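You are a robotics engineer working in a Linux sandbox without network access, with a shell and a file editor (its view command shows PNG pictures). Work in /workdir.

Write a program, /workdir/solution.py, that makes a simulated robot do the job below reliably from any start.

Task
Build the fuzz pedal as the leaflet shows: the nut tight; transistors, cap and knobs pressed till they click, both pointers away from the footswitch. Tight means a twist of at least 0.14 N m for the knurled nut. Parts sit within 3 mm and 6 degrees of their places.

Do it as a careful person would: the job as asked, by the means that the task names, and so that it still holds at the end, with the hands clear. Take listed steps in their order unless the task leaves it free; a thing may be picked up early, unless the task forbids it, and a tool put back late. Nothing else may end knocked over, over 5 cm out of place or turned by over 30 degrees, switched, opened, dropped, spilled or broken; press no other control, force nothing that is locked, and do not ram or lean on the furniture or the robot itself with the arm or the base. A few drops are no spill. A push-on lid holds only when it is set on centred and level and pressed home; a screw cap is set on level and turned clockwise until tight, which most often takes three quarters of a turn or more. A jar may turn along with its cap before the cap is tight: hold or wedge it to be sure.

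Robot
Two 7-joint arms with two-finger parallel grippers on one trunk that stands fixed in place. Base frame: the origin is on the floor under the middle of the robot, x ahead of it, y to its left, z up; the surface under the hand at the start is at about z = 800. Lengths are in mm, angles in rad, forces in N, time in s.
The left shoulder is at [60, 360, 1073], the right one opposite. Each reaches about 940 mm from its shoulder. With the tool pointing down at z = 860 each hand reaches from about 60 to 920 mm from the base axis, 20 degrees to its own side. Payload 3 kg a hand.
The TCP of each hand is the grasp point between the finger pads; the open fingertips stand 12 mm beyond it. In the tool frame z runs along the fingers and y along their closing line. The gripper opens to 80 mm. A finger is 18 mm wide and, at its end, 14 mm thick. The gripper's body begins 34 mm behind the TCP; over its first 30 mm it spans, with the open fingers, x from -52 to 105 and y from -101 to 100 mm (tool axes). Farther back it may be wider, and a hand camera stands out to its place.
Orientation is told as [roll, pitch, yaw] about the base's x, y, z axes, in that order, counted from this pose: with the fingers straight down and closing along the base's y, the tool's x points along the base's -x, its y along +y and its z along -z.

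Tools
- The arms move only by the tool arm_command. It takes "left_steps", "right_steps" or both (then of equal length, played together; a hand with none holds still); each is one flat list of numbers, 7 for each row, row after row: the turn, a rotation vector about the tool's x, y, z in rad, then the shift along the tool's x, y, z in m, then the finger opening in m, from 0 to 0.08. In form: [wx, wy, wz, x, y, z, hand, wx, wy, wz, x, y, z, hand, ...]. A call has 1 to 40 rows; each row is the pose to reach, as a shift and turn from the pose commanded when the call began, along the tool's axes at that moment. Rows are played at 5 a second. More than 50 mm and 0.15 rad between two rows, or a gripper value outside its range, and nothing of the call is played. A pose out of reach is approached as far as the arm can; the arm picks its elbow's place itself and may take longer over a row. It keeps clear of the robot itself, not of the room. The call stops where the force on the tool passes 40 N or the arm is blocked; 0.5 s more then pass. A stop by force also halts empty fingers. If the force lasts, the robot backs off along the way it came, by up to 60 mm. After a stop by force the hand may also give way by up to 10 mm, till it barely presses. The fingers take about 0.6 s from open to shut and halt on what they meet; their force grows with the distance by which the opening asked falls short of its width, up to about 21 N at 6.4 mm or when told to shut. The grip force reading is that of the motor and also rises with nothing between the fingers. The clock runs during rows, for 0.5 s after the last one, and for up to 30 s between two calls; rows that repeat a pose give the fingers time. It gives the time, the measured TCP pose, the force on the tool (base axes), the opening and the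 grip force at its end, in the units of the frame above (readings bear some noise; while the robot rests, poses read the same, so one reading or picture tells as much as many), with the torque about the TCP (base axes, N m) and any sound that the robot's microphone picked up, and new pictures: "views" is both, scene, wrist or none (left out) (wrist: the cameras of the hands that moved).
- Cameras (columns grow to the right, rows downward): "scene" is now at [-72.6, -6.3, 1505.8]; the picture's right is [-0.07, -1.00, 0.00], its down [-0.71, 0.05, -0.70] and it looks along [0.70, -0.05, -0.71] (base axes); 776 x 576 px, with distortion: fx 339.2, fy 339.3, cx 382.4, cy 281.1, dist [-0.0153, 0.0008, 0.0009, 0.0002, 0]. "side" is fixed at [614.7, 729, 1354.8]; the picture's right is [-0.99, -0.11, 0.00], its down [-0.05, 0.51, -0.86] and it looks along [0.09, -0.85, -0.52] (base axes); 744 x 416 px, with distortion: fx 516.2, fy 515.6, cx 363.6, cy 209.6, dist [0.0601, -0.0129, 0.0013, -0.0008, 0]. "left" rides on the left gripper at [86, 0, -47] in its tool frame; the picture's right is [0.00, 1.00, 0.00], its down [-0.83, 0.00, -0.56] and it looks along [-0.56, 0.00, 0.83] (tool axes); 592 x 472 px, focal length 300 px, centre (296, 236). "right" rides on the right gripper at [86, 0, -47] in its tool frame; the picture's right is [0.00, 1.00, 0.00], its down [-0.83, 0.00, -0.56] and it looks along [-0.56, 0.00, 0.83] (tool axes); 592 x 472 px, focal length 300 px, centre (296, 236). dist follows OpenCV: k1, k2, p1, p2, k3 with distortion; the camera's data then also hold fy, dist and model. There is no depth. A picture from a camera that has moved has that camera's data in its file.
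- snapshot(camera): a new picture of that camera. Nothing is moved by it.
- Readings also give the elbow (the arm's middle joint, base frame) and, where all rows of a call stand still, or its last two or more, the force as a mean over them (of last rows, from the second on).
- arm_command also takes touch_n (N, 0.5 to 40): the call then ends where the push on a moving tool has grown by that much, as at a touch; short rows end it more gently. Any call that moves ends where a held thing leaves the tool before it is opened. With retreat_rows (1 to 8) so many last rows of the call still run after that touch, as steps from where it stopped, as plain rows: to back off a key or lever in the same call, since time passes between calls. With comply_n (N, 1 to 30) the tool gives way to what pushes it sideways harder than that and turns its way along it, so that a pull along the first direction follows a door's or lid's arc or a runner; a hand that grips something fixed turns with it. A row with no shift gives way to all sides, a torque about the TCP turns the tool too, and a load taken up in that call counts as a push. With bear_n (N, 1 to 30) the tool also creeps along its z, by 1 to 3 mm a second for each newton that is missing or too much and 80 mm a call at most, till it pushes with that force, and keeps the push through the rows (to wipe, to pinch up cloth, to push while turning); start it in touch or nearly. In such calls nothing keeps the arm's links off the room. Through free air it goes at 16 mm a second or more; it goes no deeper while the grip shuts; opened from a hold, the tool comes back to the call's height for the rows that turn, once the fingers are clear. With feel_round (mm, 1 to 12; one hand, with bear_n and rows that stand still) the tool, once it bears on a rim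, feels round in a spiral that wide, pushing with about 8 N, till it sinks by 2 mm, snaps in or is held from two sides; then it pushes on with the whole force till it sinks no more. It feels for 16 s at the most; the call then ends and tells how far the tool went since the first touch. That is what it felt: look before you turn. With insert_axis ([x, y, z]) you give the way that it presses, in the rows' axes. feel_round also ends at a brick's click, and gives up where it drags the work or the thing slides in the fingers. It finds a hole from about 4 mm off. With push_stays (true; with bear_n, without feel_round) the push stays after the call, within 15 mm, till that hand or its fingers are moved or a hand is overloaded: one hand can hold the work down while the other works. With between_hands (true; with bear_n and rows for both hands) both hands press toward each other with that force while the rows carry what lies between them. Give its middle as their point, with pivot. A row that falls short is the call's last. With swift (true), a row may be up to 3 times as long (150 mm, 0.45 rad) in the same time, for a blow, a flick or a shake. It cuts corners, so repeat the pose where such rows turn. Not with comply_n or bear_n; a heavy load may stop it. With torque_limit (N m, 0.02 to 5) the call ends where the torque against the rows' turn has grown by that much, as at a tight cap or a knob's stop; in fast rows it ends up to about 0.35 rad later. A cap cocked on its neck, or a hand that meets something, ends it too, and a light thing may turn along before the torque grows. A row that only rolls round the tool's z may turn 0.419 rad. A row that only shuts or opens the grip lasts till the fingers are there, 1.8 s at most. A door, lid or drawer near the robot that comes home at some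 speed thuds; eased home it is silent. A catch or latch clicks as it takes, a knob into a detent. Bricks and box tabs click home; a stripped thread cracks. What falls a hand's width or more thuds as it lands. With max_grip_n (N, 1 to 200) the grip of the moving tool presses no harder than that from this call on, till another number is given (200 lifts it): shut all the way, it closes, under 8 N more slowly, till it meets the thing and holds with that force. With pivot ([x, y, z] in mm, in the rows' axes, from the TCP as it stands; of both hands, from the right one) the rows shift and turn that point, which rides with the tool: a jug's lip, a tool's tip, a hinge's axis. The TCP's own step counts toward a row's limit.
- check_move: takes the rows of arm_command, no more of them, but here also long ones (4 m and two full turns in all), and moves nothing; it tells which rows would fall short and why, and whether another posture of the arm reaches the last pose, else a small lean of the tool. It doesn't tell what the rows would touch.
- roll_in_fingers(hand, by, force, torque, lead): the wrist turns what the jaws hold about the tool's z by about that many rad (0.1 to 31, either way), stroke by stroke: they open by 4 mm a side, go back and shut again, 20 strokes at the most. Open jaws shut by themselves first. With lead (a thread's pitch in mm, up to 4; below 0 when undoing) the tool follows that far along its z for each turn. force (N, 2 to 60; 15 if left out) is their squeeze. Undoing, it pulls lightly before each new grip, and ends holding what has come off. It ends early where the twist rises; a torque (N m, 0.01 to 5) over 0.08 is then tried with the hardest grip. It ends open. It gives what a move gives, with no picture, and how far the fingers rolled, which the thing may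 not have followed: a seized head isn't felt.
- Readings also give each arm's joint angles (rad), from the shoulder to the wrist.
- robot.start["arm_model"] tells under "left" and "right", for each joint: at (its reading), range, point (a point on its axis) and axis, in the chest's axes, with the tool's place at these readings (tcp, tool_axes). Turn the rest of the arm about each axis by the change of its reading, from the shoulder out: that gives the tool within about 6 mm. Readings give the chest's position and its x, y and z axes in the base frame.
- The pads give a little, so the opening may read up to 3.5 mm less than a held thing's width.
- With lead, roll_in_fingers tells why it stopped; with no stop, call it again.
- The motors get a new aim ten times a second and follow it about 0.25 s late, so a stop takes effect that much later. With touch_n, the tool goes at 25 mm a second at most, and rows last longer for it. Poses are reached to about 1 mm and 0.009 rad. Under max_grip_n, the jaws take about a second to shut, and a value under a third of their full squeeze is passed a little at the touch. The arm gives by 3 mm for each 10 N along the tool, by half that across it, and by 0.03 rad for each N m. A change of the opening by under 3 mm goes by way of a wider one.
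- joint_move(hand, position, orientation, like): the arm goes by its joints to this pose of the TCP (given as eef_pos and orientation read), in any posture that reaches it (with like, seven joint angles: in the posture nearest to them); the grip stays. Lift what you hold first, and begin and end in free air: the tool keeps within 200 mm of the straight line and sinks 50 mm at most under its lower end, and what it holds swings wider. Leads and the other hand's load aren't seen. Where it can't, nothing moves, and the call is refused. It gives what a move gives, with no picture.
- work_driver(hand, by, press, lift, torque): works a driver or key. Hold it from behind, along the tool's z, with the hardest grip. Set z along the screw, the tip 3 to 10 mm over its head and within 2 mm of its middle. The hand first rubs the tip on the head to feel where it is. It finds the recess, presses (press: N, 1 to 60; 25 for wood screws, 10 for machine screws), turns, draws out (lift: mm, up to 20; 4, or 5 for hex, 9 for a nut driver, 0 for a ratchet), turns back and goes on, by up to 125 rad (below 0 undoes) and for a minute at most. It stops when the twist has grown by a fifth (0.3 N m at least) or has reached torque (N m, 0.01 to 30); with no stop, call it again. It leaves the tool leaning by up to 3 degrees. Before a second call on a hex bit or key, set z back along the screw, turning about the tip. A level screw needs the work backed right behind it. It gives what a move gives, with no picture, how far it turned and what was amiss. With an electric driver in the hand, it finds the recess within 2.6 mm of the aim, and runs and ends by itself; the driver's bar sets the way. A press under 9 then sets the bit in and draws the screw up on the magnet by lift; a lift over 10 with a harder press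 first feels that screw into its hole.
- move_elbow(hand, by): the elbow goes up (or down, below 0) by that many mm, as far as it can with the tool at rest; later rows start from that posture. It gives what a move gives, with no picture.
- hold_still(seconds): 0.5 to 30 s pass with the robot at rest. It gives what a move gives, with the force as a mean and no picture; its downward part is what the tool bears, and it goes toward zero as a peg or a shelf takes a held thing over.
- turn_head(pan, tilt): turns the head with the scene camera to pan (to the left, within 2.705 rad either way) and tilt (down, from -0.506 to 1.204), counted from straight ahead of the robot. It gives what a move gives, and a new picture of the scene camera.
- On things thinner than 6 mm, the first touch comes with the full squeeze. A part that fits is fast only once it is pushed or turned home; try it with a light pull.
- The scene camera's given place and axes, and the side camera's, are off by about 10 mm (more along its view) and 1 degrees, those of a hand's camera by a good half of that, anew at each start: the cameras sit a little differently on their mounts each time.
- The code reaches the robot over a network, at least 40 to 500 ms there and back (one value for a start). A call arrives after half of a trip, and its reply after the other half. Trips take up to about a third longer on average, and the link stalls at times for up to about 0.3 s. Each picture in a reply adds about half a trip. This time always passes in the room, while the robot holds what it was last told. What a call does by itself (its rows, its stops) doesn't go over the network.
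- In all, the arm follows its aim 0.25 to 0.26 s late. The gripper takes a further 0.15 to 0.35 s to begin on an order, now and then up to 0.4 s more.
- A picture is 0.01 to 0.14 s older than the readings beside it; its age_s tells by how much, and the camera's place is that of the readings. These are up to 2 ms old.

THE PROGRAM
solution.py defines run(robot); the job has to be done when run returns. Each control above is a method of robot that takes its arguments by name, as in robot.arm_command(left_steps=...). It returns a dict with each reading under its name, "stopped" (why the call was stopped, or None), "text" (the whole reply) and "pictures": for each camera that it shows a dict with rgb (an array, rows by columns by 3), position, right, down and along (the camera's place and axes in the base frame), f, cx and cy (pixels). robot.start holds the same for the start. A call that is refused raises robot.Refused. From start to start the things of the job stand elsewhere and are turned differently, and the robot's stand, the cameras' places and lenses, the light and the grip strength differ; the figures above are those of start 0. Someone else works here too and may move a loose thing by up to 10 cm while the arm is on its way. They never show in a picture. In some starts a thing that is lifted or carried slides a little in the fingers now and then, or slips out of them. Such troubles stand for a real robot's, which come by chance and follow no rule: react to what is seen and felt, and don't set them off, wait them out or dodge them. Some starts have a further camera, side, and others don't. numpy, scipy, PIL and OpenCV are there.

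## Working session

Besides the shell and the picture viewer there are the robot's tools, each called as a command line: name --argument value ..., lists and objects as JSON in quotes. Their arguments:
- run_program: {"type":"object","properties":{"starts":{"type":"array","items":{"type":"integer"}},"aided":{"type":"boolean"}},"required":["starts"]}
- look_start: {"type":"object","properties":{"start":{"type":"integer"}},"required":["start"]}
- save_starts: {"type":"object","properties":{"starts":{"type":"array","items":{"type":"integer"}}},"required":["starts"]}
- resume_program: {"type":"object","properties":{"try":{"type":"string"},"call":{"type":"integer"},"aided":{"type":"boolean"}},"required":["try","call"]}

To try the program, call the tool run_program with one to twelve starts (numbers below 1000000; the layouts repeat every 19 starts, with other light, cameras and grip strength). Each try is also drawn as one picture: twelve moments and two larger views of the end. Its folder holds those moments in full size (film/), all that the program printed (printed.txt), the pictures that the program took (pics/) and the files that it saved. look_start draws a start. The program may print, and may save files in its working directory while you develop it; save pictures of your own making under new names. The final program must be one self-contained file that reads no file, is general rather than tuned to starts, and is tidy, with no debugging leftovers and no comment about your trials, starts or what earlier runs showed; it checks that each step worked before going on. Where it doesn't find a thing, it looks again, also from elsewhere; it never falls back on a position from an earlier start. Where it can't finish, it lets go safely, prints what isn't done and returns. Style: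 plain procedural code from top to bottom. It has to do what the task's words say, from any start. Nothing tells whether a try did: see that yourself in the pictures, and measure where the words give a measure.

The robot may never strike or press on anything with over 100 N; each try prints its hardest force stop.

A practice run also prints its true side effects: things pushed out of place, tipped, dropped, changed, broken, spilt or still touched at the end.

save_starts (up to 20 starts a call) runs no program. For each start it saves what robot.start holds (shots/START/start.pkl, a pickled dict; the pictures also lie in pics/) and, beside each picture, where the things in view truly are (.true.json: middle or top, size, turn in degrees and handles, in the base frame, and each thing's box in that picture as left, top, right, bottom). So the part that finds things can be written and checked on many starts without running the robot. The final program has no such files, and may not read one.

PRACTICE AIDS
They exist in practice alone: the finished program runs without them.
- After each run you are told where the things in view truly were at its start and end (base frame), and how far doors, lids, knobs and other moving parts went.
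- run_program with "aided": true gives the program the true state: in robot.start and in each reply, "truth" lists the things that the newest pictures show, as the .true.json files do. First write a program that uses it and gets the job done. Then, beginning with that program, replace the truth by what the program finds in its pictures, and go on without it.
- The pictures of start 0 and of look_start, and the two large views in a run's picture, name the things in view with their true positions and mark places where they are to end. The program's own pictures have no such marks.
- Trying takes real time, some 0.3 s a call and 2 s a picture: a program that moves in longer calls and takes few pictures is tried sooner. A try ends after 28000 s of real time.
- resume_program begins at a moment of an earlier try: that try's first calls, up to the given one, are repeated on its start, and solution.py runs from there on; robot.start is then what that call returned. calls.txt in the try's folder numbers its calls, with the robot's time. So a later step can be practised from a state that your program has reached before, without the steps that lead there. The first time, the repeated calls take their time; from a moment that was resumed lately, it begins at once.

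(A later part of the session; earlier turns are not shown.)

```bash
cd /workdir; cat src/70_grasp.py src/65_track.py
```

```text
# ---------------------------------------------------------------- planning grasps

IMPOSSIBLE = 50.0
RELEASE = 7.5


def patch(xs, zs):
    return grid_of(np.linspace(*xs, 2 + int(np.ptp(xs))), [0], np.linspace(*zs, 2 + int(2 * np.ptp(zs))))


def grip(uses, span, sides, xs, zs, avoid=((0, 0), (99, 99)), frame=np.eye(4)):
    """A way to hold a part: the pads close along the frame's y, from one of so many sides, on the patch xs by zs,
    and keep off the patch to avoid."""
    middle = [np.mean(xs), 0, np.mean(zs)]
    return {'uses': uses, 'span': span, 'sides': sides, 'frame': frame @ pose_of(middle),
            'patch': patch(xs, zs) - middle, 'avoid': patch(*avoid) - middle}


def end_grip(height, radius):
    return grip(['rest'], height, 2, (-radius, radius), (-radius, radius), frame=pose_of((0, 0, height / 2), (np.pi / 2, 0, 0)))


BOTH_USES = ['seat', 'rest']
GRIPS = {'board': [grip(BOTH_USES, 48.2, 2, (-6, 6), (-1.5, 2.5)), grip(BOTH_USES, 34.9, 2, (POT_X - 3, POT_X + 3), (15, 36))],
         'cover': [grip(BOTH_USES, 58.2, 2, (-7, 7), (17, 32))],
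         'battery': [grip(BOTH_USES, 48.3, 2, (-7.5, 7.5), (4, 9), frame=pose_of((0.35, 0, 0)) @ spin(np.pi / 2)),
                     grip(['rest'], 25.6, 2, (-7.5, 7.5), (3, 13))],
         'transistor': [grip(BOTH_USES, 9.2, 720, (0, 0), (8, 16), ((-3.5, 3.5), (5.6, 6.4))),
                        grip(['pass'], 4.2, 720, (0, 0), (1, 3.5), ((-30, 30), (5.6, 7))), end_grip(16, 1.5)],
         'nut': [grip(BOTH_USES, 21.5, 720, (0, 0), (1.5, 9)), end_grip(9.6, 7)],
         'cap': [grip(BOTH_USES, 22, 720, (0, 0), (1.5, 9)), end_grip(12.7, 5)],
         'knob': [grip(BOTH_USES, 19.8, 720, (0, 0), (5, 16), ((-6, 6), (0, 3))), end_grip(16.8, 6)]}
# Side, lean, shift across and along the pads, clearance, two slips of alignment, turn on the seat.
GRASP_BOUNDS = ((-0.1, 1.1), (-np.pi, np.pi), (-8, 8), (0, 14), (5, 14), (-1, 1), (-1, 1), (-3.5, 3.5))


def grips_of(name):
    return next(grips for kind, grips in GRIPS.items() if kind in name)


def lean_of(poses):
    return angle_between(poses[..., :3, 2], -UP)


def backed(pose, distance):
    """The pose drawn back upward, square to the closing line, so that the pads slide past what is between them."""
    closing = pose[:3, 1]
    return pose_of(distance * unit(UP - closing * closing[2])) @ pose


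def minimise(cost, bounds, effort=12):
    """Improves many random points by trial steps, keeping ever fewer of them. Returns the best as a row, and its cost."""
    random, (low, high) = state['random'], np.transpose(bounds)
    points = random.uniform(low, high, (40 * effort ** 2, len(low)))
    costs = np.concatenate([cost(batch) for batch in np.split(points, effort)])
    for keep in np.geomspace(10 * effort, 1, effort + 2).round().astype(int):
        order = np.argsort(costs)[:keep]
        size = (20 * effort // keep, keep, len(low))
        steps = random.normal(size=size) * 0.1 ** random.uniform(0.7, 2.3, size[:2] + (1,)) * (random.random(size) < 0.5)
        trials = np.clip(points[order] + steps * (high - low), low, high)
        family, marks = np.vstack([points[None, order], trials]), np.vstack([costs[order], cost(np.vstack(trials)).reshape(-1, keep)])
        points, costs = family[marks.argmin(0), np.arange(keep)], marks.min(0)
    return points, costs[0]


def limit(excess):
    return np.where(excess > 0, IMPOSSIBLE + excess, 0)


def pose_costs(hand, poses, shut, opened):
    """How ill each pose suits a hand whose fingers move between two openings."""
    angles, beyond = solve_joints(hand, poses)
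    fingers = np.minimum(*(room_under(apply(poses, finger_points(opening))) for opening in (shut, opened)))
    body = room_under(apply(poses, BODY_POINTS))
    lacks = np.maximum([beyond + 3, 1 - fingers[0], 2 - body[0], -arm_room(hand, angles)], 0).T
    strain = 0.6 * np.maximum(1.1 - angles[:, 3], 0) + 0.3 * np.maximum(np.abs(angles[:, 6] - MIDDLE_ROLL) - 2.2, 0)
    return (limit(np.maximum(lacks - [4.5, 1, 2, 10], 0).sum(1)) + np.minimum(lacks, 10) @ [0.3, 3, 1.5, 0.5] + strain
            + 0.05 * np.clip(-fingers[1], 0, 10) + 0.1 * np.clip(-body[1], 0, 15))


def landing_costs(name, placed):
    """How ill a part lands from these poses: a transistor is laid on its side, all else stood upright."""
    return 1.5 * (tilt_of(placed) - LYING * ('transistor' in name)) ** 2


def grasps_of(way, x):
    """For rows of grasp figures: the tool's pose on the part once held and while it closes, the opening, and the hold's cost."""
    side, lean, across, along, clearance = x[:, :5].T
    slips = 0.7 * (x[:, 5:7] - np.clip(x[:, 5:7], -0.5, 0.5))
    frames = way['frame'] @ spin(2 * np.pi * np.round(side * way['sides']) / way['sides'])
    pads = pitch(lean) @ DOWN @ pose_of(np.c_[-across, 0 * across, -along])

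    def depth(points):
        across, _, along = np.moveaxis(apply(inverse(pads), points), -1, 0)
        return np.min([9 - np.abs(across), along + 4.5, TIP - along], 0)
    share = np.clip(depth(way['patch']) - 0.5, 0, 1).mean(1)
    slip = np.abs(slips).sum(1)
    costs = (limit(np.maximum(20 * (0.33 - share), depth(way['avoid']).max(1) + 1)) + 1.5 * (1 - share) ** 2 + 0.3 * (1 - share)
             + 0.03 * np.abs(across) + 0.01 * np.abs(along - 5) + 0.04 * (14 - clearance) + 6 * slip + 100 * slip ** 2)
    closing = frames @ pose_of(turn=np.c_[slips[:, 0], 0 * slip, slips[:, 1]]) @ pads
    return frames @ pads, closing, way['span'] + clearance + 20 * slip, costs


def holding_costs(name, use, loads):
    """How ill each pose in the hand suits the use, wherever the part is to go."""
    skin = shape_of(name)['skin'][:, 0]
    skin = apply(loads, skin[::len(skin) // 100 + 1])
    costs = limit((-skin[..., 2] - 30 - 0.2 * np.abs(skin[..., 0])).max(1))
    lean = np.arctan2(loads[:, 0, 2], -loads[:, 2, 2])
    if use == 'seat':
        return costs + limit(30 * (np.abs(lean) - 0.7)) + 2 * lean ** 2 + ('knob' in name) * 5 * np.maximum(-lean - 0.1, 0)
    if use == 'pass':
        return costs + limit(30 * (np.abs(np.abs(lean) - 1.8) - 0.4)) + 2
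    leans = np.linspace(-0.44, 0.8, 12)[:, None]
    return costs + 5 + (landing_costs(name, pitch(leans) @ DOWN @ loads) + 0.3 * leans ** 2).min(0)


def seating_poses(name, loads, turns):
    return seat_of(name) @ spin(turns * (name in ANY_TURN)) @ inverse(loads)


def grasp_costs(hand, name, way, use, x):
    pose = state['parts'][name]
    grasps, closing, opening, costs = grasps_of(way, x)
    picks = pose @ closing
    costs += 1.2 * lean_of(picks) ** 2 + 6 * (use == 'seat' and tilt_of(pose) > 0.2 and 'transistor' not in name)
    costs += limit(30 * np.maximum(lean_of(picks) - 1, np.abs(picks[:, 2, 1]) - 0.4))
    for missed in state['misses']:
        apart = np.sum((picks[:, :3, 3] - missed[:3, 3]) ** 2, 1) / 60 + (1 - (picks[:, :3, 1] @ missed[:3, 1]) ** 2) / 0.1
        costs += 3 * np.exp(-apart)
    live = costs < IMPOSSIBLE
    if live.any():
        costs[live] += holding_costs(name, use, inverse(grasps[live]))
    live = costs < IMPOSSIBLE
    if live.any():
        costs[live] += pose_costs(hand, picks[live], way['span'], opening[live])
    if live.any() and use == 'seat':
        costs[live] += pose_costs(hand, seating_poses(name, inverse(grasps[live]), x[live, 7]), way['span'], way['span'] + RELEASE)
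    return costs + 10 * IMPOSSIBLE * ~live


def plan_grasp(name, uses=('seat', 'pass', 'rest')):
    """The best way to take the part: to seat it, else to pass it to the other hand, else to set it down better.

    Where there is none, its cost is IMPOSSIBLE."""
    update_heights(without=name)
    best = {'cost': IMPOSSIBLE}
    for effort in (12, 24):
        for (use, least), way, hand in itertools.product((('seat', 0), ('pass', 2.2), ('rest', 5.1)), grips_of(name), HANDS):
            if use in uses and use in way['uses'] and best['cost'] > least and np.linalg.norm(middle_of(name) - shoulder(hand)) < 990:
                x, cost = minimise(lambda x: grasp_costs(hand, name, way, use, x), GRASP_BOUNDS, effort)
                if cost < best['cost']:
                    (grasp,), (closing,), (opening,), _ = grasps_of(way, x)
                    best = {'cost': cost, 'hand': hand, 'use': use, 'grasp': grasp, 'closing': closing, 'span': way['span'], 'opening': opening}
        if best['cost'] < 10:
            break
    update_heights()
    return best


# ---------------------------------------------------------------- keeping track of the parts

# In the leaflet's order: what each part sits on, its pose there, how much higher it rests before it is
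# pressed or screwed home, and the height above that from which it has to be well centred.
SEATS = {'board': ('base', pose_of((BOARD_X, 0, 14.1)), 0, 9),
         'transistor 1': ('board', pose_of((SOCKET_X, PAIR_Y[0], 3)), 5, 2.5),
         'transistor 2': ('board', pose_of((SOCKET_X, PAIR_Y[1], 3)), 5, 2.5),
         'battery': ('base', pose_of((CRADLE_X, -0.3, 7.9)) @ spin(np.pi / 2), 0, 7),
         'cover': ('base', pose_of((0, 0, COVER_Z)), 0, 14),
         'nut': ('base', pose_of((SWITCH_X, 0, 42)), 6, 6),
         'cap': ('base', pose_of((SWITCH_X, 0, 60)), 1, 8),
         'cream knob': ('board', pose_of((POT_X, PAIR_Y[0], 29.9)), 1, 10),
         'blue knob': ('board', pose_of((POT_X, PAIR_Y[1], 29.9)), 1, 10)}
TRANSISTORS = ('transistor 1', 'transistor 2')
PRESSED_ON = ('cap', 'cream knob', 'blue knob')
ANY_TURN = TRANSISTORS + ('nut', 'cap')
SEARCH_ORDER = ('base', 'cover', 'board', 'blue knob', 'cream knob', 'nut', 'cap', 'battery') + TRANSISTORS
STATIONS = ((-30, -130, 0), (130, -130, 0), (130, 170, 0), (-30, 170, 0))
PLAY = (0.3, 0.3, 0.05, 0.003, 0.003, 0.01)


def seat_of(name):
    """Where the part rests when it is set on, before any pressing or screwing."""
    host, pose, loose, _ = SEATS[name]
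    return state['parts'][host] @ raised(pose, loose)


def find(name, views, around=None):
    """Searches these pictures for a part, on the whole bench or round one place, and there on the pedal too.

    Places far from the mat or where a close look has failed count less, and so do leaning poses."""
    state['parts'].pop(name, None)
    update_heights()
    others = [other for other in state['parts'] if other != 'mat']
    if around is None:
        spots = colour_spots(name, views, apply(state['parts']['mat'], [(50, 0, 0)])[0], (220, 420), 24, others)
    else:
        spots = colour_spots(name, views, around, (150, 150), 8, [other for other in others if shape_of(other)['size'].max() < 30])
    best, found = 0.42, None
    for rank, spot in enumerate(spots):
        pose, marks = fit_at(name, spot, best_views(name, spot[:3, 3], views))
        place = middle_of(name, pose)
        doubts = sum(shape is shape_of(name) and np.linalg.norm(doubted - place) < 14 for shape, doubted in state['doubts'])
        leaning = min(tilt_of(pose), abs(tilt_of(pose) - LYING)) > 0.2
        remote = max(np.linalg.norm(place - middle_of('mat')) - 320, 0)
        score = min(marks[0], 0.35 + marks[1]) - 0.1 * doubts - 0.06 * leaning - 0.001 * remote
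        log('   spot', name, place.round(), int(np.degrees(tilt_of(pose))), np.round(marks, 2))  #DBG
        if score > best and all(np.linalg.norm(middle_of(other) - place) > 8 for other in others):
            best, found = score, pose
        if best > 0.68 - 0.005 * rank:
            break
    if found is not None:
        state['parts'][name] = found
    return found is not None


def survey(robot, earlier=()):
    """Looks over the whole bench and finds all parts that aren't fitted yet. Returns the pictures.

    Earlier pairs of the same scene serve to calibrate the cameras and to complete the map."""
    pairs = list(earlier)
    for station in apply(state['parts']['mat'], STATIONS):
        pairs += look(robot, station + state['random'].uniform(-30, 30, 3) * [1, 1, 0] * (not earlier), 235)
    views = sum(pairs, [])
    if earlier:
        calibrate(views)
        for view in views:
            view.pop('layer', None)
    wanted = [name for name in SEARCH_ORDER if name not in state['fitted'] or name not in state['parts']]
    for name in wanted:
        state['parts'].pop(name, None)
    for name in wanted:
        find(name, views)
    if earlier:
        state['clutter'][:] = 0
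    note_clutter(pairs)
    log('survey', [(name[:4], *middle_of(name).round().astype(int), int(np.degrees(tilt_of(state['parts'][name])))) if name in state['parts'] else name for name in wanted])  #DBG
    dump('survey', pairs=pairs)  #DBG
    return views


def look_closely(robot, name):
    """Measures the pose of a loose part. Tells whether it is where it was thought to be."""
    known, centre = state['parts'][name], middle_of(name)
    pairs = look(robot, centre, 115 + 0.35 * shape_of(name)['size'].max(), name)
    views = sum(pairs, [])
    pose, marks = known, (0, 0)
    update_heights(without=name)
    for _ in range(2 * (len(pairs) == 2)):
        start = middle_of(name, pose)
        pose, marks = fit_at(name, pose_of(start) @ spin(heading(pose[:3, 0])), views, pose)
        if np.linalg.norm(middle_of(name, pose) - start) < 3:
            break
    log(' locate', name, middle_of(name, pose).round(1), 'tilt', int(np.degrees(tilt_of(pose))), 'yaw', round(np.degrees(heading(pose[:3, 0])), 1), np.round(marks, 2), 'off', (middle_of(name, pose) - centre).round(1), truth(name))  #DBG
    dump('locate', name=name, pairs=pairs, pose=pose)  #DBG
    if marks[0] < 0.48 or marks[1] < 0.38:
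        return False
    state['parts'][name] = true_to_pointer(pose, views) if 'knob' in name and tilt_of(pose) < 0.1 else pose
    note_clutter(pairs, centre)
    return True


def doubt(name):
    """Gives up the place where the part was thought to be."""
    state['doubts'].append((shape_of(name), middle_of(name)))
    del state['parts'][name]


def locate(robot, name):
    """Finds a loose part: where it was, else round the place where it was last seen, else anywhere on the bench."""
    if name in state['parts']:
        if look_closely(robot, name):
            return True
        state['last seen'][name] = middle_of(name)
        doubt(name)
    for around in [state['last seen'][name]] * (name in state['last seen']) + [None]:
        views = survey(robot) if around is None else sum(look(robot, np.r_[around[:2], MAT_Z], 235), [])
        dump('search', name=name, views=views, pose=pose_of(around)) if around is not None else 0  #DBG
        for _ in range(3):
            if name not in state['parts'] and not find(name, views, around):
                break
            if look_closely(robot, name):
                return True
            doubt(name)
    return False


def sits(name):
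    """Whether the part's measured pose is that of its seat."""
    offset = inverse(seat_of(name)) @ state['parts'][name]
    turn = tilt_of(offset) / 2 if name in ANY_TURN else np.linalg.norm(turn_of(offset))
    return np.linalg.norm(offset[:2, 3]) < (1.5 if name in TRANSISTORS else 2.5) and offset[2, 3] < 2.5 and turn < 0.09


def is_home(name):
    """Whether the part has gone down most of the way that it is to be pressed or screwed."""
    return (inverse(seat_of(name)) @ state['parts'][name])[2, 3] < 2.3 - SEATS[name][2]


def measure_fitted(name, views):
    """Renews the pose of a part on the pedal. Tells whether it sits in its place, as far as these pictures can show."""
    known, model = state['parts'][name], shape_of(name)
    if not any(in_sight(view, apply(known, model['corners']), name).mean() > 0.25 for view in views):
        return True
    fits = [refine(name, raised(known, -drop), views, WIDE) for drop in {0, SEATS[name][2]}]
    pose, marks = max(((pose, agreement(name, pose, views)) for pose in fits), key=lambda fit: fit[1][2])
    state['parts'][name] = true_to_pointer(pose, views) if 'knob' in name else pose
    offset = inverse(seat_of(name)) @ state['parts'][name]
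    log(' inspect', name, offset[:3, 3].round(1), np.degrees(turn_of(offset)).round(1), np.round(marks, 2), sits(name), truth(name))  #DBG
    if marks[0] < 0.45 or not sits(name):
        return False
    if not SEATS[name][2]:
        state['parts'][name] = seat_of(name) @ pose_of(offset[:3, 3] * [1, 1, 0], turn_of(offset) * UP)
    return True


def measure_pedal(views, closed):
    """Renews the pose of the base with all that is fitted to it. If it has been moved, it is sought farther off."""
    parts, model, known = state['parts'], 'base and cover' if closed else 'base', state['parts']['base']
    riders = {name: inverse(known) @ parts[name] for name in state['fitted']}
    fits = []
    for extent in (0, 12, 100):
        pose = known
        for name in riders:
            del parts[name]
        for size, turn in ((extent, 0.6), (12, 0.1)) * (extent > 0):
            steps = np.arange(-size, size + 1, 3)
            pose = search(model, pose @ spin(np.arange(-turn, turn + 0.01, 0.05)), grid_of(steps, steps, [0]), views[::2], 3)[0]
        parts.update({name: pose @ rider for name, rider in riders.items()})
        pose = refine(model, pose, views, (9, 6, *WIDE), LEVEL)
        fits.append((min(agreement(model, pose, views)[:2]) - 0.05 * (extent > 0), pose))
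        if fits[-1][0] > 0.6:
            break
    mark, pose = max(fits, key=lambda fit: fit[0])
    parts.update({name: raised(pose, MAT_Z - pose[2, 3]) @ rider for name, rider in riders.items()})
    log(' assembly', np.round(mark, 2), (pose[:3, 3] - known[:3, 3]).round(1), parts['base'][:3, 3].round(1), round(np.degrees(heading(pose[:3, 0])), 1), len(fits), truth('base'))  #DBG
    if closed:
        parts['board'] = refine('board', parts['board'], views, WIDE, PLAY)


def inspect(robot, *names):
    """Renews the pedal's pose from a close look. The named parts, and those that lie loose in the open pedal,
    count as fitted only if they sit in their places."""
    fitted = state['fitted']
    views = sum(look(robot, np.mean([middle_of(name) for name in ('base',) + names[:1]], 0), 150, *names[:1]), [])
    closed = 'cover' in fitted + list(names)
    measure_pedal(views, closed)
    for name in SEATS:
        if name in names or (name in fitted and name not in state['fastened'] and not closed):
            if name in fitted:
                fitted.remove(name)
            if measure_fitted(name, views):
                fitted.append(name)
    dump('inspect', name=(names or ('base',))[0], views=views, pose=state['parts'][(names or ('base',))[0]])  #DBG
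    update_heights()
```

```bash
cd /workdir; cat src/30_survey.py src/40_models.py; cat dev/off.py dev/dbg.py dev/A dev/L dev/t_map.py
```

```text
# ---------------------------------------------------------------- cameras and the bench

def camera(view):
    return view['given'] @ state['correction'][view['hand']]


def project(view, points):
    local = apply(inverse(camera(view)), points)
    return (local / np.maximum(local[..., 2:], 1.0) @ view['lens'].T)[..., :2]


def open_pixels(view):
    """Mask of the pixels that the hand's own fingers leave free."""
    mask = np.full(view['rgb'].shape[:2], 255, np.uint8)
    half = view['opening'] / 2
    boxes = (((-9, 9), (half, half + 15), (-5.5, TIP)), ((-11, 11), (half + 6, half + 28), (-45, -4.5)))
    for box, mirror in itertools.product(boxes, (1, -1)):
        corners = apply(view['given'] @ inverse(CAMERA_MOUNT), box_points(*box, 99) * [1, mirror, 1])
        cv2.fillConvexPoly(mask, cv2.convexHull(project(view, corners).round().astype(np.int32)), 0)
    return cv2.erode(mask, disc(2), borderValue=0)


def flatten(view, image, plane, size, step):
    """The image as it lies on a plane: rows run along the plane's x, columns along its y."""
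    local = inverse(camera(view)) @ plane
    warp = view['lens'] @ np.c_[local[:3, 1] * step, local[:3, 0] * step, local[:3, 3]]
    return cv2.warpPerspective(image, warp, size[::-1], flags=cv2.WARP_INVERSE_MAP | cv2.INTER_LINEAR)


def calibrate(views):
    """Finds how each camera sits on its mount, from features that several pictures share."""
    plane, step = pose_of((450, -480, MAT_Z)), 0.9
    sift = cv2.SIFT_create(nfeatures=900, contrastThreshold=0.02)
    for view in views:
        if 'features' not in view:
            grey = flatten(view, cv2.cvtColor(view['rgb'], cv2.COLOR_RGB2GRAY), plane, (680, 1070), step)
            mask = cv2.erode(flatten(view, open_pixels(view), plane, (680, 1070), step), disc(8))
            spots, words = sift.detectAndCompute(grey, mask)
            places = apply(plane, np.reshape([(s.pt[1] - 0.25, s.pt[0] - 0.25, 0) for s in spots], (-1, 3)) * step)
            view['features'] = places, unit(apply(inverse(camera(view)), places)), words
    matches = []
    for (i, first), (j, second) in itertools.combinations(enumerate(views), 2):
        (places, rays, words), (places2, rays2, words2) = first['features'], second['features']
        if min(len(places), len(places2)) > 10:
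            matches += [(i, j, *rays[a.queryIdx], *rays2[a.trainIdx]) for a, b in cv2.BFMatcher().knnMatch(words, words2, k=2)
                        if a.distance < 0.7 * b.distance and np.linalg.norm(places[a.queryIdx] - places2[a.trainIdx]) < 60]
    matches = np.reshape(matches, (-1, 8))
    i, j = matches[:, :2].astype(int).T
    given = np.array([view['given'] for view in views])
    which = [HANDS.index(view['hand']) for view in views]

    def corrections(x):
        return pose_of(x.reshape(2, 6)[:, :3], x.reshape(2, 6)[:, 3:] / 500)

    def residuals(x):
        cameras = given @ corrections(x)[which]
        a = (cameras[i, :3, :3] @ matches[:, 2:5, None])[..., 0]
        b = (cameras[j, :3, :3] @ matches[:, 5:8, None])[..., 0]
        base = cameras[j, :3, 3] - cameras[i, :3, 3]
        scale = np.sqrt(np.sum(np.cross(base, a) ** 2 + np.cross(base, b) ** 2, 1)) + 1e-6
        return np.r_[300 * np.sum(np.cross(a, b) * base, 1) / scale, 0.03 * x]

    x = np.zeros(12)
    for spread in (4, 1, 0.3):
        x = least_squares(residuals, x, loss='cauchy', f_scale=spread, max_nfev=15).x
    state['correction'] = dict(zip(HANDS, corrections(x)))


def depth_points(pair):
    """Points on the surfaces that both pictures of a stereo pair show."""
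    first, second = (camera(view) for view in pair)
    across = second[:3, 3] - first[:3, 3]
    baseline = np.linalg.norm(across)
    down = unit(np.cross(first[:3, 2], across))
    axes = pose_of(first[:3, 3], Rotation.from_matrix(np.c_[across / baseline, down, np.cross(across / baseline, down)]).as_rotvec())
    lens, (rows, columns), reach = pair[0]['lens'], pair[0]['rgb'].shape[:2], 128
    images, masks = [], []
    for view in pair:
        warp = view['lens'] @ camera(view)[:3, :3].T @ axes[:3, :3] @ inverse(lens) @ [[1, 0, -reach], [0, 1, 0], [0, 0, 1]]
        flags = cv2.WARP_INVERSE_MAP | cv2.INTER_LINEAR
        image = np.log(cv2.GaussianBlur(view['rgb'].astype(np.float32), (0, 0), 0.7) + 12)
        images.append(cv2.warpPerspective(np.clip((image - 2.5) * 82, 0, 255).astype(np.uint8), warp, (columns + reach, rows), flags=flags))
        masks.append(cv2.warpPerspective(cv2.erode(open_pixels(view), disc(5)), warp, (columns + reach, rows), flags=flags) > 250)
    matcher = cv2.StereoSGBM_create(0, reach, 5, P1=600, P2=4000, disp12MaxDiff=1, uniquenessRatio=12, speckleWindowSize=120,
                                    speckleRange=1, mode=cv2.STEREO_SGBM_MODE_HH)
    shift = matcher.compute(*images) / 16
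    v, u = np.nonzero((shift > 4) & masks[0])
    seen = masks[1][v, np.maximum(u - shift[v, u].astype(int), 0)]
    v, u = v[seen], u[seen]
    rays = np.c_[u - reach, v, np.ones(len(u))] @ inverse(lens).T
    return apply(axes, rays * (lens[0, 0] * baseline / shift[v, u])[:, None])


def sensed_layer(pair):
    """Height map of one stereo pair in cells of 2 mm, a little low where it is unsure; 0 where it shows nothing."""
    if 'layer' not in pair[0]:
        points, eye = depth_points(pair), camera(pair[0])[:3, 3]
        distance = np.linalg.norm(points - eye, axis=1)
        layer = np.zeros(np.floor_divide(MAP_SIZE, 2), np.float32)
        lowered = np.where(distance > pair[0]['nearest'], points[:, 2] - (distance / 190) ** 2, 0)
        np.maximum.at(layer, tuple(index // 2 for index in cells(points)), lowered)
        pair[0]['layer'] = cv2.morphologyEx(layer, cv2.MORPH_CLOSE, disc(1))
    return pair[0]['layer']


def modelled_heights(names):
    heights = np.full(MAP_SIZE, TABLE_Z, np.float32)
    for name in names:
        model, pose = shape_of(name), state['parts'][name]
        rows, columns = cells(apply(pose, model['corners']))
        index = np.mgrid[rows.min():rows.max() + 1, columns.min():columns.max() + 1].reshape(2, -1)
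        starts = np.c_[index.T + MAP_CORNER, np.full(index.shape[1], TABLE_Z + 200)]
        tops = TABLE_Z + 200 * (1 - first_hit(model, pose, starts, starts - 200 * UP))
        heights[tuple(index)] = np.maximum(heights[tuple(index)], tops)
    return heights


def update_heights(without=None):
    """Renews the map from the clutter and the known parts that no hand holds."""
    names = set(state['parts']) - {without} - {name for name, _ in state['held'].values()}
    state['support'] = modelled_heights(names)
    set_heights(np.maximum(state['support'], state['clutter']))


def bare_ground(views, places):
    """Which places on the ground show the colour of the bare mat or bench in at least two pictures."""
    votes = np.zeros(places.shape[:2])
    for view in views:
        pixels = project(view, places)
        near = (sample(open_pixels(view), pixels)[..., 0] > 250) & (np.linalg.norm(places - camera(view)[:3, 3], axis=2) < 380)
        colours = sample(view['rgb'], pixels)[near]
        votes[near] += likeness(colours, view['hand'], 'wood') + likeness(colours, view['hand'], 'teal') * (places[near, 2] > TABLE_Z) > 0.6
    return votes >= 2


def complete_tall_things(heights):
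    """Tall things beside the mat show only in part: they are taken to go on outward, and to rise and fall behind like a tent."""
    middle = cells(middle_of('mat'))[1] // 2
    slope = 4.0 * np.arange(len(heights))[:, None]
    for side in (heights[:, middle + 131:], heights[:, middle - 131::-1]):
        side[:] = np.maximum(side, np.maximum.accumulate(np.where(side > TALL_Z, side, 0), 1))
        rising = np.maximum.accumulate(np.where(side > TALL_Z + 65, side - slope, -np.inf), 0) + slope
        side[:] = np.maximum(side, np.minimum(np.minimum(rising, 3 * (HIGH_Z + 10) - 2 * rising), HIGH_Z - 10))


def note_clutter(pairs, around=None):
    """Maps what the stereo pairs show besides the known parts, everywhere or around one point.

    A height counts where two pairs agree or one shows a broad patch, unless the bare ground is seen there."""
    ranked = np.sort([sensed_layer(pair) for pair in pairs], 0)
    broad = cv2.morphologyEx(ranked[-1], cv2.MORPH_OPEN, disc(5))
    heights = cv2.medianBlur(np.maximum(ranked[-2], np.where(broad > TALL_Z, broad, 0)), 3)
    heights[[0, -1]] = heights[:, [0, -1]] = 0
    closed = cv2.morphologyEx(heights, cv2.MORPH_CLOSE, disc(12))
    heights = np.where((closed > TALL_Z) & (heights == 0), closed, heights)
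    if around is None:
        complete_tall_things(heights)
    places = np.dstack([2 * np.moveaxis(np.indices(heights.shape), 0, 2) + MAP_CORNER + 0.5, heights])
    places[..., 2] = ground_under(places)
    known = state['clutter'][::2, ::2]
    renewed = (heights > 0) & ((known < TALL_Z) | (heights > known))
    if around is not None:
        renewed &= np.linalg.norm(places[..., :2] - around[:2], axis=2) < 60
    heights = np.where(renewed, heights, known)
    low = heights < np.where(places[..., 2] > TABLE_Z, TALL_Z, TABLE_Z + 25)
    modelled = cv2.dilate(modelled_heights(set(state['parts']) - {'mat'}), disc(4))[::2, ::2]
    heights[(low & bare_ground(sum(pairs, []), places)) | (heights < places[..., 2] + 3.5)] = 0
    heights[(modelled > TABLE_Z) & (heights < TALL_Z + 10)] = 0
    heights = np.where(low, cv2.morphologyEx(heights, cv2.MORPH_OPEN, disc(1)), heights)
    state['clutter'] = np.kron(heights, np.ones((2, 2), np.float32))
    update_heights()


# ---------------------------------------------------------------- shapes of the kit

def lathe(colour, profile, x=0.0, y=0.0):
    """A round convex solid from (diameter, height) pairs."""
    return colour, np.vstack([ring_points(diameter / 2, z, 24) for diameter, z in profile]) + [x, y, 0]


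def drum(colour, diameter, bottom, top, x=0.0, y=0.0):
    return lathe(colour, ((diameter, bottom), (diameter, top)), x, y)


def block(colour, xs, ys, zs):
    return colour, np.array(list(itertools.product(xs, ys, zs)), float)


def shape(solids, spacing):
    """Bounding planes, edge pieces and surface points of a set of convex solids."""
    planes, edges, skin, colours = [], [], [], []
    random = np.random.default_rng(0)
    for colour, corners in solids:
        hull = ConvexHull(corners)
        normals = hull.equations[:, :3]
        planes.append(np.unique(hull.equations.round(5), axis=0))
        for face, k in itertools.product(range(len(normals)), range(3)):
            other = hull.neighbors[face, k]
            if other > face and normals[face] @ normals[other] < 0.9999:
                a, b = corners[np.delete(hull.simplices[face], k)]
                count = int(np.linalg.norm(b - a) / spacing) + 1
                edges += [(a + (b - a) * (i + 0.5) / count, (b - a) / count, normals[face], normals[other]) for i in range(count)]
        triangles = corners[hull.simplices]
        areas = np.cumsum(np.linalg.norm(np.cross(*np.swapaxes(triangles[:, 1:] - triangles[:, :1], 0, 1)), axis=1) / 2)
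        for face in np.searchsorted(areas, np.arange(spacing ** 2, areas[-1], 2 * spacing ** 2)):
            skin.append((random.dirichlet((1, 1, 1)) @ triangles[face], normals[face]))
            colours.append(colour)
    corners = np.vstack([corners for _, corners in solids])
    return {'solids': solids, 'planes': np.vstack(planes), 'firsts': np.cumsum([0] + [len(p) for p in planes[:-1]]),
            'edges': np.array(edges), 'skin': np.array(skin), 'colours': np.array(colours), 'spacing': spacing,
            'corners': corners, 'middle': (corners.min(0) + corners.max(0)) / 2, 'size': np.ptp(corners, axis=0)}


def knob_solids(colour, pointer):
    return [drum(colour, 22.6, 0, 2.8), lathe(colour, ((20.4, 1), (19.2, 16.3))),
            block(pointer, (1, 11), (-0.8, 0.8), (16.7, 16.9)), drum('black', 6.4, -0.08, 0.5)]


SWITCH_X, CRADLE_X, BOARD_X, COVER_Z = -60.0, -28.0, 32.5, 7.9
SOCKET_X, POT_X, PAIR_Y = -15.5, 21.5, (14.4, -14.4)
SHAPES = {
    'mat': shape([block('wood', (-100, 100), (-260, 260), (-12, 0)), block('teal', (-89, 89), (-249, 249), (-1, 0.08))], 12),
    'base': shape([block('steel', (-78, 78), (-30, 30), (6.6, 7.2)), block('black', (-60, 60), (-12, 12), (0, 7)),
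                   block('blue', (-68.8, -51.2), (-8.8, 8.8), (7, 38.3)),
                   drum('steel', 12, 37, 52, SWITCH_X), lathe('steel', ((6, 51), (6, 65), (2.7, 68)), SWITCH_X),
                   block('black', (-41.2, -13.3), (-24.3, 24.3), (7, 7.7))]
                  + [block('black', (x - 1.2, x + 1.2), (-20, 20), (7, 13)) for x in (-43.7, -12.3)]
                  + [drum('brass', 7.8, 7, 13.2, x, y) for x, y in ((2, 0), (35, 0), (58, 17), (58, -17))]
                  + [lathe('brass', ((4, 13), (4, 19.7), (1.5, 21.5)), x) for x in (2, 35)], 3.0),
    'board': shape([block('green', (-37.6, 37.6), (-24.1, 24.1), (0, 1))]
                   + [drum('black', 5.3, 0.5, 1.08, x) for x in (-30.6, 2.5)]
                   + [solid for y in PAIR_Y for solid in (
                       drum('cream', 12.3, 0.5, 8, SOCKET_X, y), drum('black', 4.9, 7, 8.08, SOCKET_X, y),
                       drum('steel', 16.7, 0.5, 12.7, POT_X, y), drum('brass', 7, 12, 15, POT_X, y),
                       lathe('steel', ((6.1, 14), (6.1, 36.5), (2.5, 40)), POT_X, y))], 2.5),
    'cover': shape([block('orange', (-77, 77), (-29, 29), (0, 33.7)), drum('black', 13.1, 33, 33.78, SWITCH_X)]
                   + [drum('black', 7.6, 33, 33.78, BOARD_X + POT_X, y) for y in PAIR_Y], 3.5),
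    'battery': shape([block('black', (-23.8, 21.3), (-12.7, 12.7), (0, 15.6)), block('yellow', (8, 21.4), (-12.8, 12.8), (15.5, 15.9))]
                     + [block('steel', (21, 24.5), (y - 3, y + 3), (6, 11)) for y in (-6.4, 6.4)], 2.0),
    'transistor': shape([lathe('brass', ((2.5, 0), (4.2, 1), (4.2, 6))), drum('tin', 11.2, 5.6, 6.2), drum('tin', 9.2, 6, 16)], 1.0),
    'nut': shape([drum('brass', 22.2, 0, 9.6), drum('black', 12.5, -0.08, 9.68)], 1.5),
    'cap': shape([lathe('grey', ((22.1, 0), (22.1, 9.2), (19.8, 11.1), (8, 12.7))), drum('black', 6.4, -0.08, 1)], 1.5),
    'cream knob': shape(knob_solids('cream', 'black'), 1.5),
    'blue knob': shape(knob_solids('blue', 'cream'), 1.5)}
SHAPES['base and cover'] = shape(SHAPES['base']['solids'] + [(colour, corners + COVER_Z * UP) for colour, corners in SHAPES['cover']['solids']], 3.0)


def first_hit(model, pose, starts, ends):
    """The share of each line from start to end at which it enters the model; 1 where it doesn't."""
    planes = (model['planes'] @ inverse(pose)).astype(np.float32)
    start, end = (np.asarray(points, np.float32) @ planes[:, :3].T + (planes[:, 3] + 0.03) for points in (starts, ends))
    entering = start - end > 1e-4
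    crossing = start / np.where(entering, start - end, np.minimum(start - end, -1e-4))
    enters = np.maximum.reduceat(np.where(entering, crossing, 0), model['firsts'], 1)
    leaves = np.minimum.reduceat(np.where(entering, 1, crossing), model['firsts'], 1)
    return np.where(enters < leaves, enters, 1).min(1)


def shape_of(name):
    return SHAPES[name.rstrip(' 12')]


def middle_of(name, pose=None):
    return apply(state['parts'][name] if pose is None else pose, [shape_of(name)['middle']])[..., 0, :]


def tilt_of(pose):
    return angle_between(pose[..., :3, 2], UP)
import pickle,glob,sys,time,json,os,re
log=print
def dump(*a,**k): pass
def truth(*a): return ''
for _f in sorted(glob.glob('/workdir/src/[0-8]*.py')): exec(compile(open(_f).read(),_f,'exec'))
class Rb: pass
def load(n):
    f=glob.glob(f'/workdir/runs/02[34]_start{n}/survey.pkl')[0]
    d=pickle.load(open(f,'rb')); r=Rb(); r.start=d['start']; start_state(r)
    d['low']=[p for p in d['low'] if len(p)==2]
    c=f'/workdir/dev/cache/cal{n}.pkl'
    if os.path.exists(c): state['correction']=pickle.load(open(c,'rb'))
    for p in d['high']+d['low']:
        for v in p:
            T=v['given']@inverse(CAMERA_MOUNT); v.setdefault('nearest',135)
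            v.setdefault('fingers',[T@spin(a)@pose_of((0,v['opening']/2,0)) for a in (0,np.pi)])
    return d
def true_things(n):
    T={}
    for f in glob.glob(f'/workdir/shots/{n%19}/pics/*.true.json'):
        for x in json.load(open(f))['things']: T[(x['name'],tuple(x['centre']))]=x
    return list(T.values())
ALL=[3,95,97,99,100,101,102,105,107,109,110,111,113]
def tile(ims,cols,out='/workdir/dev/m.png'):
    h=max(i.shape[0] for i in ims)+2;w=max(i.shape[1] for i in ims)+2
    W=np.zeros(((len(ims)+cols-1)//cols*h,cols*w,3),np.uint8)
    for k,i in enumerate(ims): W[k//cols*h:k//cols*h+i.shape[0],k%cols*w:k%cols*w+i.shape[1]]=i
    cv2.imwrite(out,W[:,:,::-1])
KIND={'pedal base':'base','fuzz circuit board':'board','pedal cover':'cover','nine volt battery':'battery','germanium transistor':'transistor','knurled nut':'nut','footswitch cap':'cap','pointer knob':'knob'}
def true_pose(t,kind):
    m=SHAPES[kind]; yaw=np.radians(t['yaw']+(0 if kind=='battery' else 90))
    P=pose_of(t['centre'])@spin(yaw+(np.pi if kind=='battery' else 0))@pose_of(-m['middle'])
    return P
def draw(v,model,pose,size=200,pad=1.5,edges=True):
    c=project(v,apply(pose,model['corners'])); mid=(c.min(0)+c.max(0))/2; r=np.ptp(c,axis=0).max()/2*pad; s=size/2/r
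    M=np.array([[-s,0,size/2+s*mid[0]],[0,-s,size/2+s*mid[1]]])
    im=cv2.warpAffine(v['rgb'],M,(size,size),flags=cv2.INTER_CUBIC); im=(255*(im/255.)**0.8).astype(np.uint8)
    if edges:
        for p in project(v,apply(pose,outline(model,eye_in(pose,v))[0]))@M[:,:2].T+M[:,2]:
            x,y=np.round(p).astype(int)
            if 0<=x<size and 0<=y<size: im[y:y+1+(s>3),x:x+1+(s>3)]=(255,0,255)
    return im
cv2.setNumThreads(1)
NEW=[116,120,126,128,132]
def load2(n):
    d=pickle.load(open(glob.glob(f'/workdir/runs/02[67]_start{n}/survey.pkl')[0],'rb')); r=Rb(); r.start=d['start']; start_state(r)
    state['correction']=d['correction']; c=f'/workdir/dev/cache/mat{n}.pkl'
    if not os.path.exists(c):
        find_mat(sum(d['high'],[])); pickle.dump((state['parts'],state['tint']),open(c,'wb'))
    state['parts'],state['tint']=pickle.load(open(c,'rb'))
    for t,_ in d['close']:
        if KIND[t['name']] in ('base','cover'): state['parts'][KIND[t['name']]]=true_pose(t,KIND[t['name']])
    return d
def name_of(t,pairs):
    k=KIND[t['name']]
    if k!='knob': return k
    v=pairs[0][0]; c=sample(v['rgb'],project(v,t['centre']+ring_points(4,2,12)))
    return 'blue knob' if likeness(c,v['hand'],'blue').mean()>0.3 else 'cream knob'
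import gzip
def undump(f):
    d=pickle.load(gzip.open(f,'rb'))
    def fat(x):
        if isinstance(x,list): return [fat(y) for y in x]
        if isinstance(x,dict) and 'jpg' in x: return {**x,'rgb':np.ascontiguousarray(cv2.imdecode(x['jpg'],1)[:,:,::-1])}
        return x
    state.clear(); state.update(d['state']); state['clutter']=np.kron(state['clutter']/10,np.ones((2,2))).astype(np.float32); state['doubts']=[]; state['random']=np.random.default_rng(0)
    d={k:fat(v) for k,v in d.items()}
    if 'pairs' in d: d['views']=sum(d['pairs'],[])
    return d
def dfile(run,k): return glob.glob(f'/workdir/runs/{run}/d{k:03d}_*.pkl')[0]
def draw2(v,items,centre,r,size=400):
    mid=project(v,[centre])[0]; s=size/2/(r*300/np.linalg.norm(camera(v)[:3,3]-centre))
    M=np.array([[-s,0,size/2+s*mid[0]],[0,-s,size/2+s*mid[1]]])
    im=cv2.warpAffine(v['rgb'],M,(size,size),flags=cv2.INTER_CUBIC); im=(255*(im/255.)**0.8).astype(np.uint8)
    for name,pose in items:
        for p in project(v,apply(pose,shown_edges(v,name,pose)[0]))@M[:,:2].T+M[:,2]:
            x,y=np.round(p).astype(int)
            if 0<=x<size and 0<=y<size: im[y:y+2,x:x+2]=(255,0,255)
    return im


import pickle, time, os
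KIND={'pedal base':'base','fuzz circuit board':'board','pedal cover':'cover','nine volt battery':'battery','germanium transistor':'transistor','knurled nut':'nut','footswitch cap':'cap','pointer knob':'knob'}
_T0=time.time(); _N=[0]
def log(*a):
    a=[(x[:18]+('TOUCH' if 'force on the tool changed' in x else 'TORQUE' if 'torque grew' in x else x[18:90]) if isinstance(x,str) and x.startswith('stopped') else x) for x in a]
    with open('log.txt','a') as f, np.printoptions(suppress=True,precision=2,legacy='1.25'): print(int(state['reading']['time_s']),*a,file=f)
def dump(kind,**k):
    _N[0]+=1
    def slim(x):
        if isinstance(x,list): return [slim(y) for y in x]
        if isinstance(x,dict) and 'rgb' in x: return {**{a:b for a,b in x.items() if a not in('rgb','layer','features')},'jpg':cv2.imencode('.jpg',x['rgb'][:,:,::-1],[1,97])[1]}
        return x
    st={a:b for a,b in state.items() if a not in('heights','random','reading','clutter','doubts','solid','support')}
    st['clutter']=np.uint16(state['clutter'][::2,::2]*10); st['reading']={a:b for a,b in state['reading'].items() if a!='pictures'}
    import gzip
    with gzip.open(f"d{_N[0]:03d}_{kind}_{k.get('name','').replace(' ','')}.pkl",'wb',1) as f: pickle.dump({'state':st,**{a:slim(b) for a,b in k.items()}},f)
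    log('   dump',_N[0],kind,'real',int(time.time()-_T0))
def truth(name):
    t=state['reading'].get('truth')
    if not t: return ''
    t=[x for x in (t['things'] if isinstance(t,dict) else t) if KIND.get(x['name'],'#') in name]
    if not t: return 'TRUE unseen'
    c=middle_of(name) if name in state['parts'] else np.zeros(3); x=min(t,key=lambda x:np.linalg.norm(c-x['centre']))
    return f"TRUE {x['centre']} y{x['yaw']} t{x['tilt']}"
def restore(robot,f):
    import gzip
    d=pickle.load(gzip.open(f,'rb')); state.clear(); state.update(d['state']); state['clutter']=np.kron(state['clutter']/10,np.ones((2,2))).astype(np.float32)
    state['doubts']=[]; state['random']=np.random.default_rng(0); take_reading(robot.start); update_heights(); return d
#!/usr/bin/env python3
"""A run... : anomalies only"""
import sys,glob,re,os
W=int(os.environ.get('W',130))
def nums(s): return [float(x) for x in re.findall(r'-?\d+\.?\d*(?:e-?\d+)?',s)]
for r in sys.argv[1:]:
  for d in sorted(glob.glob(f'/workdir/runs/*{r}*')):
    print('==',os.path.basename(d)); out=[]; pecks=0; prev=None
    for l in open(d+'/log.txt'):
        l=re.sub(r' +',' ',l.replace('np.float64','').strip()); w=l.split(); k=w[1] if len(w)>1 else ''
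        if k=='peck': pecks+=1; continue
        if pecks>5: out.append(f'{w[0]} ({pecks} pecks)')
        pecks=0
        show=k in('DROP','HARD','ASIDE','NO','travel','END','seating','meeting','offered','taking') or (k=='STEP' and w[-1]!='0') or (k=='inspect' and 'False' in l) or (k=='plan' and 'seat' not in l) or (k=='heard:' and 'snap' not in l)
        if k=='locate':
            m=nums(re.findall(r'\[[^\]]*\]',l)[1]); off=nums(re.findall(r'\[[^\]]*\]',l)[2]); show=m[0]<.5 or m[1]<.25 or max(map(abs,off))>4
        if k=='over': m=nums(l.split('[')[1]); show=m[0]<.3 or m[-1]>2
        if k=='down': show=float(w[-1])>2.8
        if k=='grip': show=not float(w[3])-3.5<float(w[4])<float(w[3])+2
        if k=='in': b=re.findall(r'\[[^\]]*\]',l); show=max(nums(b[2]))<.4 or max(map(abs,nums(b[0])))>2 or max(map(abs,nums(b[1])))>5
        if k=='survey': show=bool(re.search(r"[\[ ]'[a-z 12]+'[,\]]",re.sub(r'\([^)]*\)','',l))); l=re.sub(r'\([^)]*\),? ?','',l)
        if k=='assembly':
            b=re.findall(r'\[[^\]]*\]',l); show=float(w[2])<.5 or max(map(abs,nums(b[0])))>1.8
        if show: out.append(l[:W])
    print('\n'.join(out))
#!/bin/bash
# L run [grep -v pattern] : short log
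d=$(ls -d /workdir/runs/*$1 | tail -1); grep -v "spot\|dump${2:+\\|$2}" $d/log.txt | sed 's/np.float64//g; s/  */ /g' | cut -c1-${W:-170}
# t_map.py run:k:name ... -> height maps round the part + a picture
exec(open('/workdir/dev/off.py').read())
log=lambda *a:None
ims=[]
for a in sys.argv[1:]:
    run,k,name=a.split(':'); name=name.replace('_',' ')
    d=undump(dfile(run,int(k))); update_heights(without=name); c=middle_of(name); i,j=cells(c); R=170
    Hh=np.pad(np.maximum(state['clutter'],state['support']),R,constant_values=800)[i:i+2*R,j:j+2*R][::-1,::-1]
    im=cv2.applyColorMap(np.uint8(np.clip(np.sqrt((Hh-800).clip(0))*22,0,255)),cv2.COLORMAP_TURBO)[:,:,::-1].copy()
    cv2.circle(im,(R,R),int(shape_of(name)['size'].max()/2),(255,255,255),1); cv2.putText(im,a[9:],(3,12),0,0.4,(255,255,255))
    v=min(d['views'],key=lambda v:-v['given'][2,3]) 
    ims+=[im,draw2(v,[],c,150,2*R)]
tile(ims,4)
```

```bash
cd /workdir; export OMP_NUM_THREADS=1; ls runs | tail -20; python3 dev/t_map.py 036_start204:3:transistor_1 036_start192:17:transistor_2 2>&1 | tail -3; dev/L 036_start204 | head -30
```

```text
031_start0
032_start0
033_start0
033_start11
034_start138
035_start138
036_start190
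036_start192
036_start193
036_start194
036_start196
036_start198
036_start200
036_start202
036_start204
036_start205
036_start206
036_start208
037_start0
037_start11
5 elbow right [15. 71. 6.] [13. 61. 4.] 0.2 1.0 [ 0. -0.9 -0.21] [-0.04 -0.89 -0.18]
62 elbow right [-26. 62. 15.] [-16. 41. 6.] 0.6 1.3 [-0.04 0.78 0.6 ] [0.09 0.73 0.39]
102 elbow right [ 18. 124. 17.] [13. 65. 4.] 1.5 1.3 [ 0.2 -0.94 -0.35] [-0.03 -0.89 -0.19]
119 elbow left [-14. -71. 32.] [ -5. -29. 5.] 0.6 1.7 [-0.29 1.09 0.88] [-0.04 0.93 0.33]
134 survey [('base', 715, 50, 846, 0), ('cove', 715, 155, 829, 0), ('boar', 759, -50, 840, 0), ('blue', 592, -29, 810, 95), ('crea', 721, 333, 808, 0), ('nut', 763, 255, 
175 locate base [714.8 49.6 846. ] tilt 0 yaw -0.1 [ 0.71 0.92 4363.46] off [-0.1 -0.5 0. ] TRUE [715.0, 50.0, 846.0] y-90.0 t0
229 locate transistor 2 [ 877. -173.8 805.4] tilt 95 yaw -37.0 [ 0.72 0.52 140.04] off [ 1.3 0.6 -0. ] TRUE [877.0, -175.0, 806.0] y135.0 t95
229 ASIDE transistor 2 None
229 STEP fit_part board 0
252 elbow right [ 28. -67. 20.] [ 16. -37. 6.] 1.5 1.5 [ 0.82 0.94 -0.64] [ 0.64 0.86 -0.35]
253 locate board [759.4 -50. 840.4] tilt 0 yaw 0.0 [ 0.77 0.77 1939.02] off [-0. 0.1 0.5] TRUE [759.0, -50.0, 840.0] y-90.0 t0
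253 plan board ('right', 'seat', 0.1, 48.2, 62, 5)
277 over board [ 0.74 0.74 380.31] 0.22
283 down None 1.34
287 grip right 48.2 46.9 29.7
292 in hand [-0.11 -0.02 -0.49] [ 0.1 -0.1 0. ] [0.69 0.49 0.41 0.49 0.4 ] 46.9 [746.1 49. 868.6] TRUE [746.0, 49.0, 868.0] y-90.0 t0
300 lowered None [0.73 0.3 0.7 ] TRUE [748.0, 50.0, 846.0] y-90.0 t0
320 elbow left [-26. -56. 12.] [-15. -31. 4.] 1.0 1.3 [0.04 0.78 0.5 ] [0.21 0.73 0.28]
326 elbow left [-32. -68. 17.] [-18. -36. 5.] 0.3 1.3 [-0.01 0.79 0.6 ] [0.18 0.72 0.33]
328 assembly 0.73 [ 0.7 0.4 -0.5] [715.5 50. 812. ] -0.1 TRUE [716.0, 50.0, 846.0] y-90.0 t0
328 inspect board [ 0.1 -0.1 -0.3] [0. 0.3 0. ] [ 0.82 0.79 2032.59] True TRUE [748.0, 50.0, 846.0] y-90.0 t0
328 STEP fit_part transistor 1 0
343 elbow left [-29. -67. 10.] [-21. -48. 5.] 0.7 1.2 [-0.22 0.42 0.64] [-0.07 0.38 0.48]
345 locate transistor 1 [590.6 111.8 808. ] tilt 0 yaw -3.8 [ 0.75 0.54 140.81] off [-0.3 -0.4 0. ] TRUE [591.0, 112.0, 808.0] y-84.0 t0
345 plan transistor 1 ('left', 'seat', 0.1, 9.2, 23, 0)
361 over transistor 1 [ 0.77 0.58 42.51] 0.3
366 down None 1.38
370 grip left 9.2 8.6 16.9
382 elbow left [-24. -54. 11.] [-11. -24. 3.] 1.1 1.2 [0.08 0.84 0.46] [0.26 0.79 0.21]
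383 in hand [-0.05 -0.02 -0.19] [-0. 1. 0.] [0.66 0.37 0.44 0.57 0.47] 8.5 [732.3 66. 860.8] TRUE [732.0, 66.0, 861.0] y81.0 t1
```

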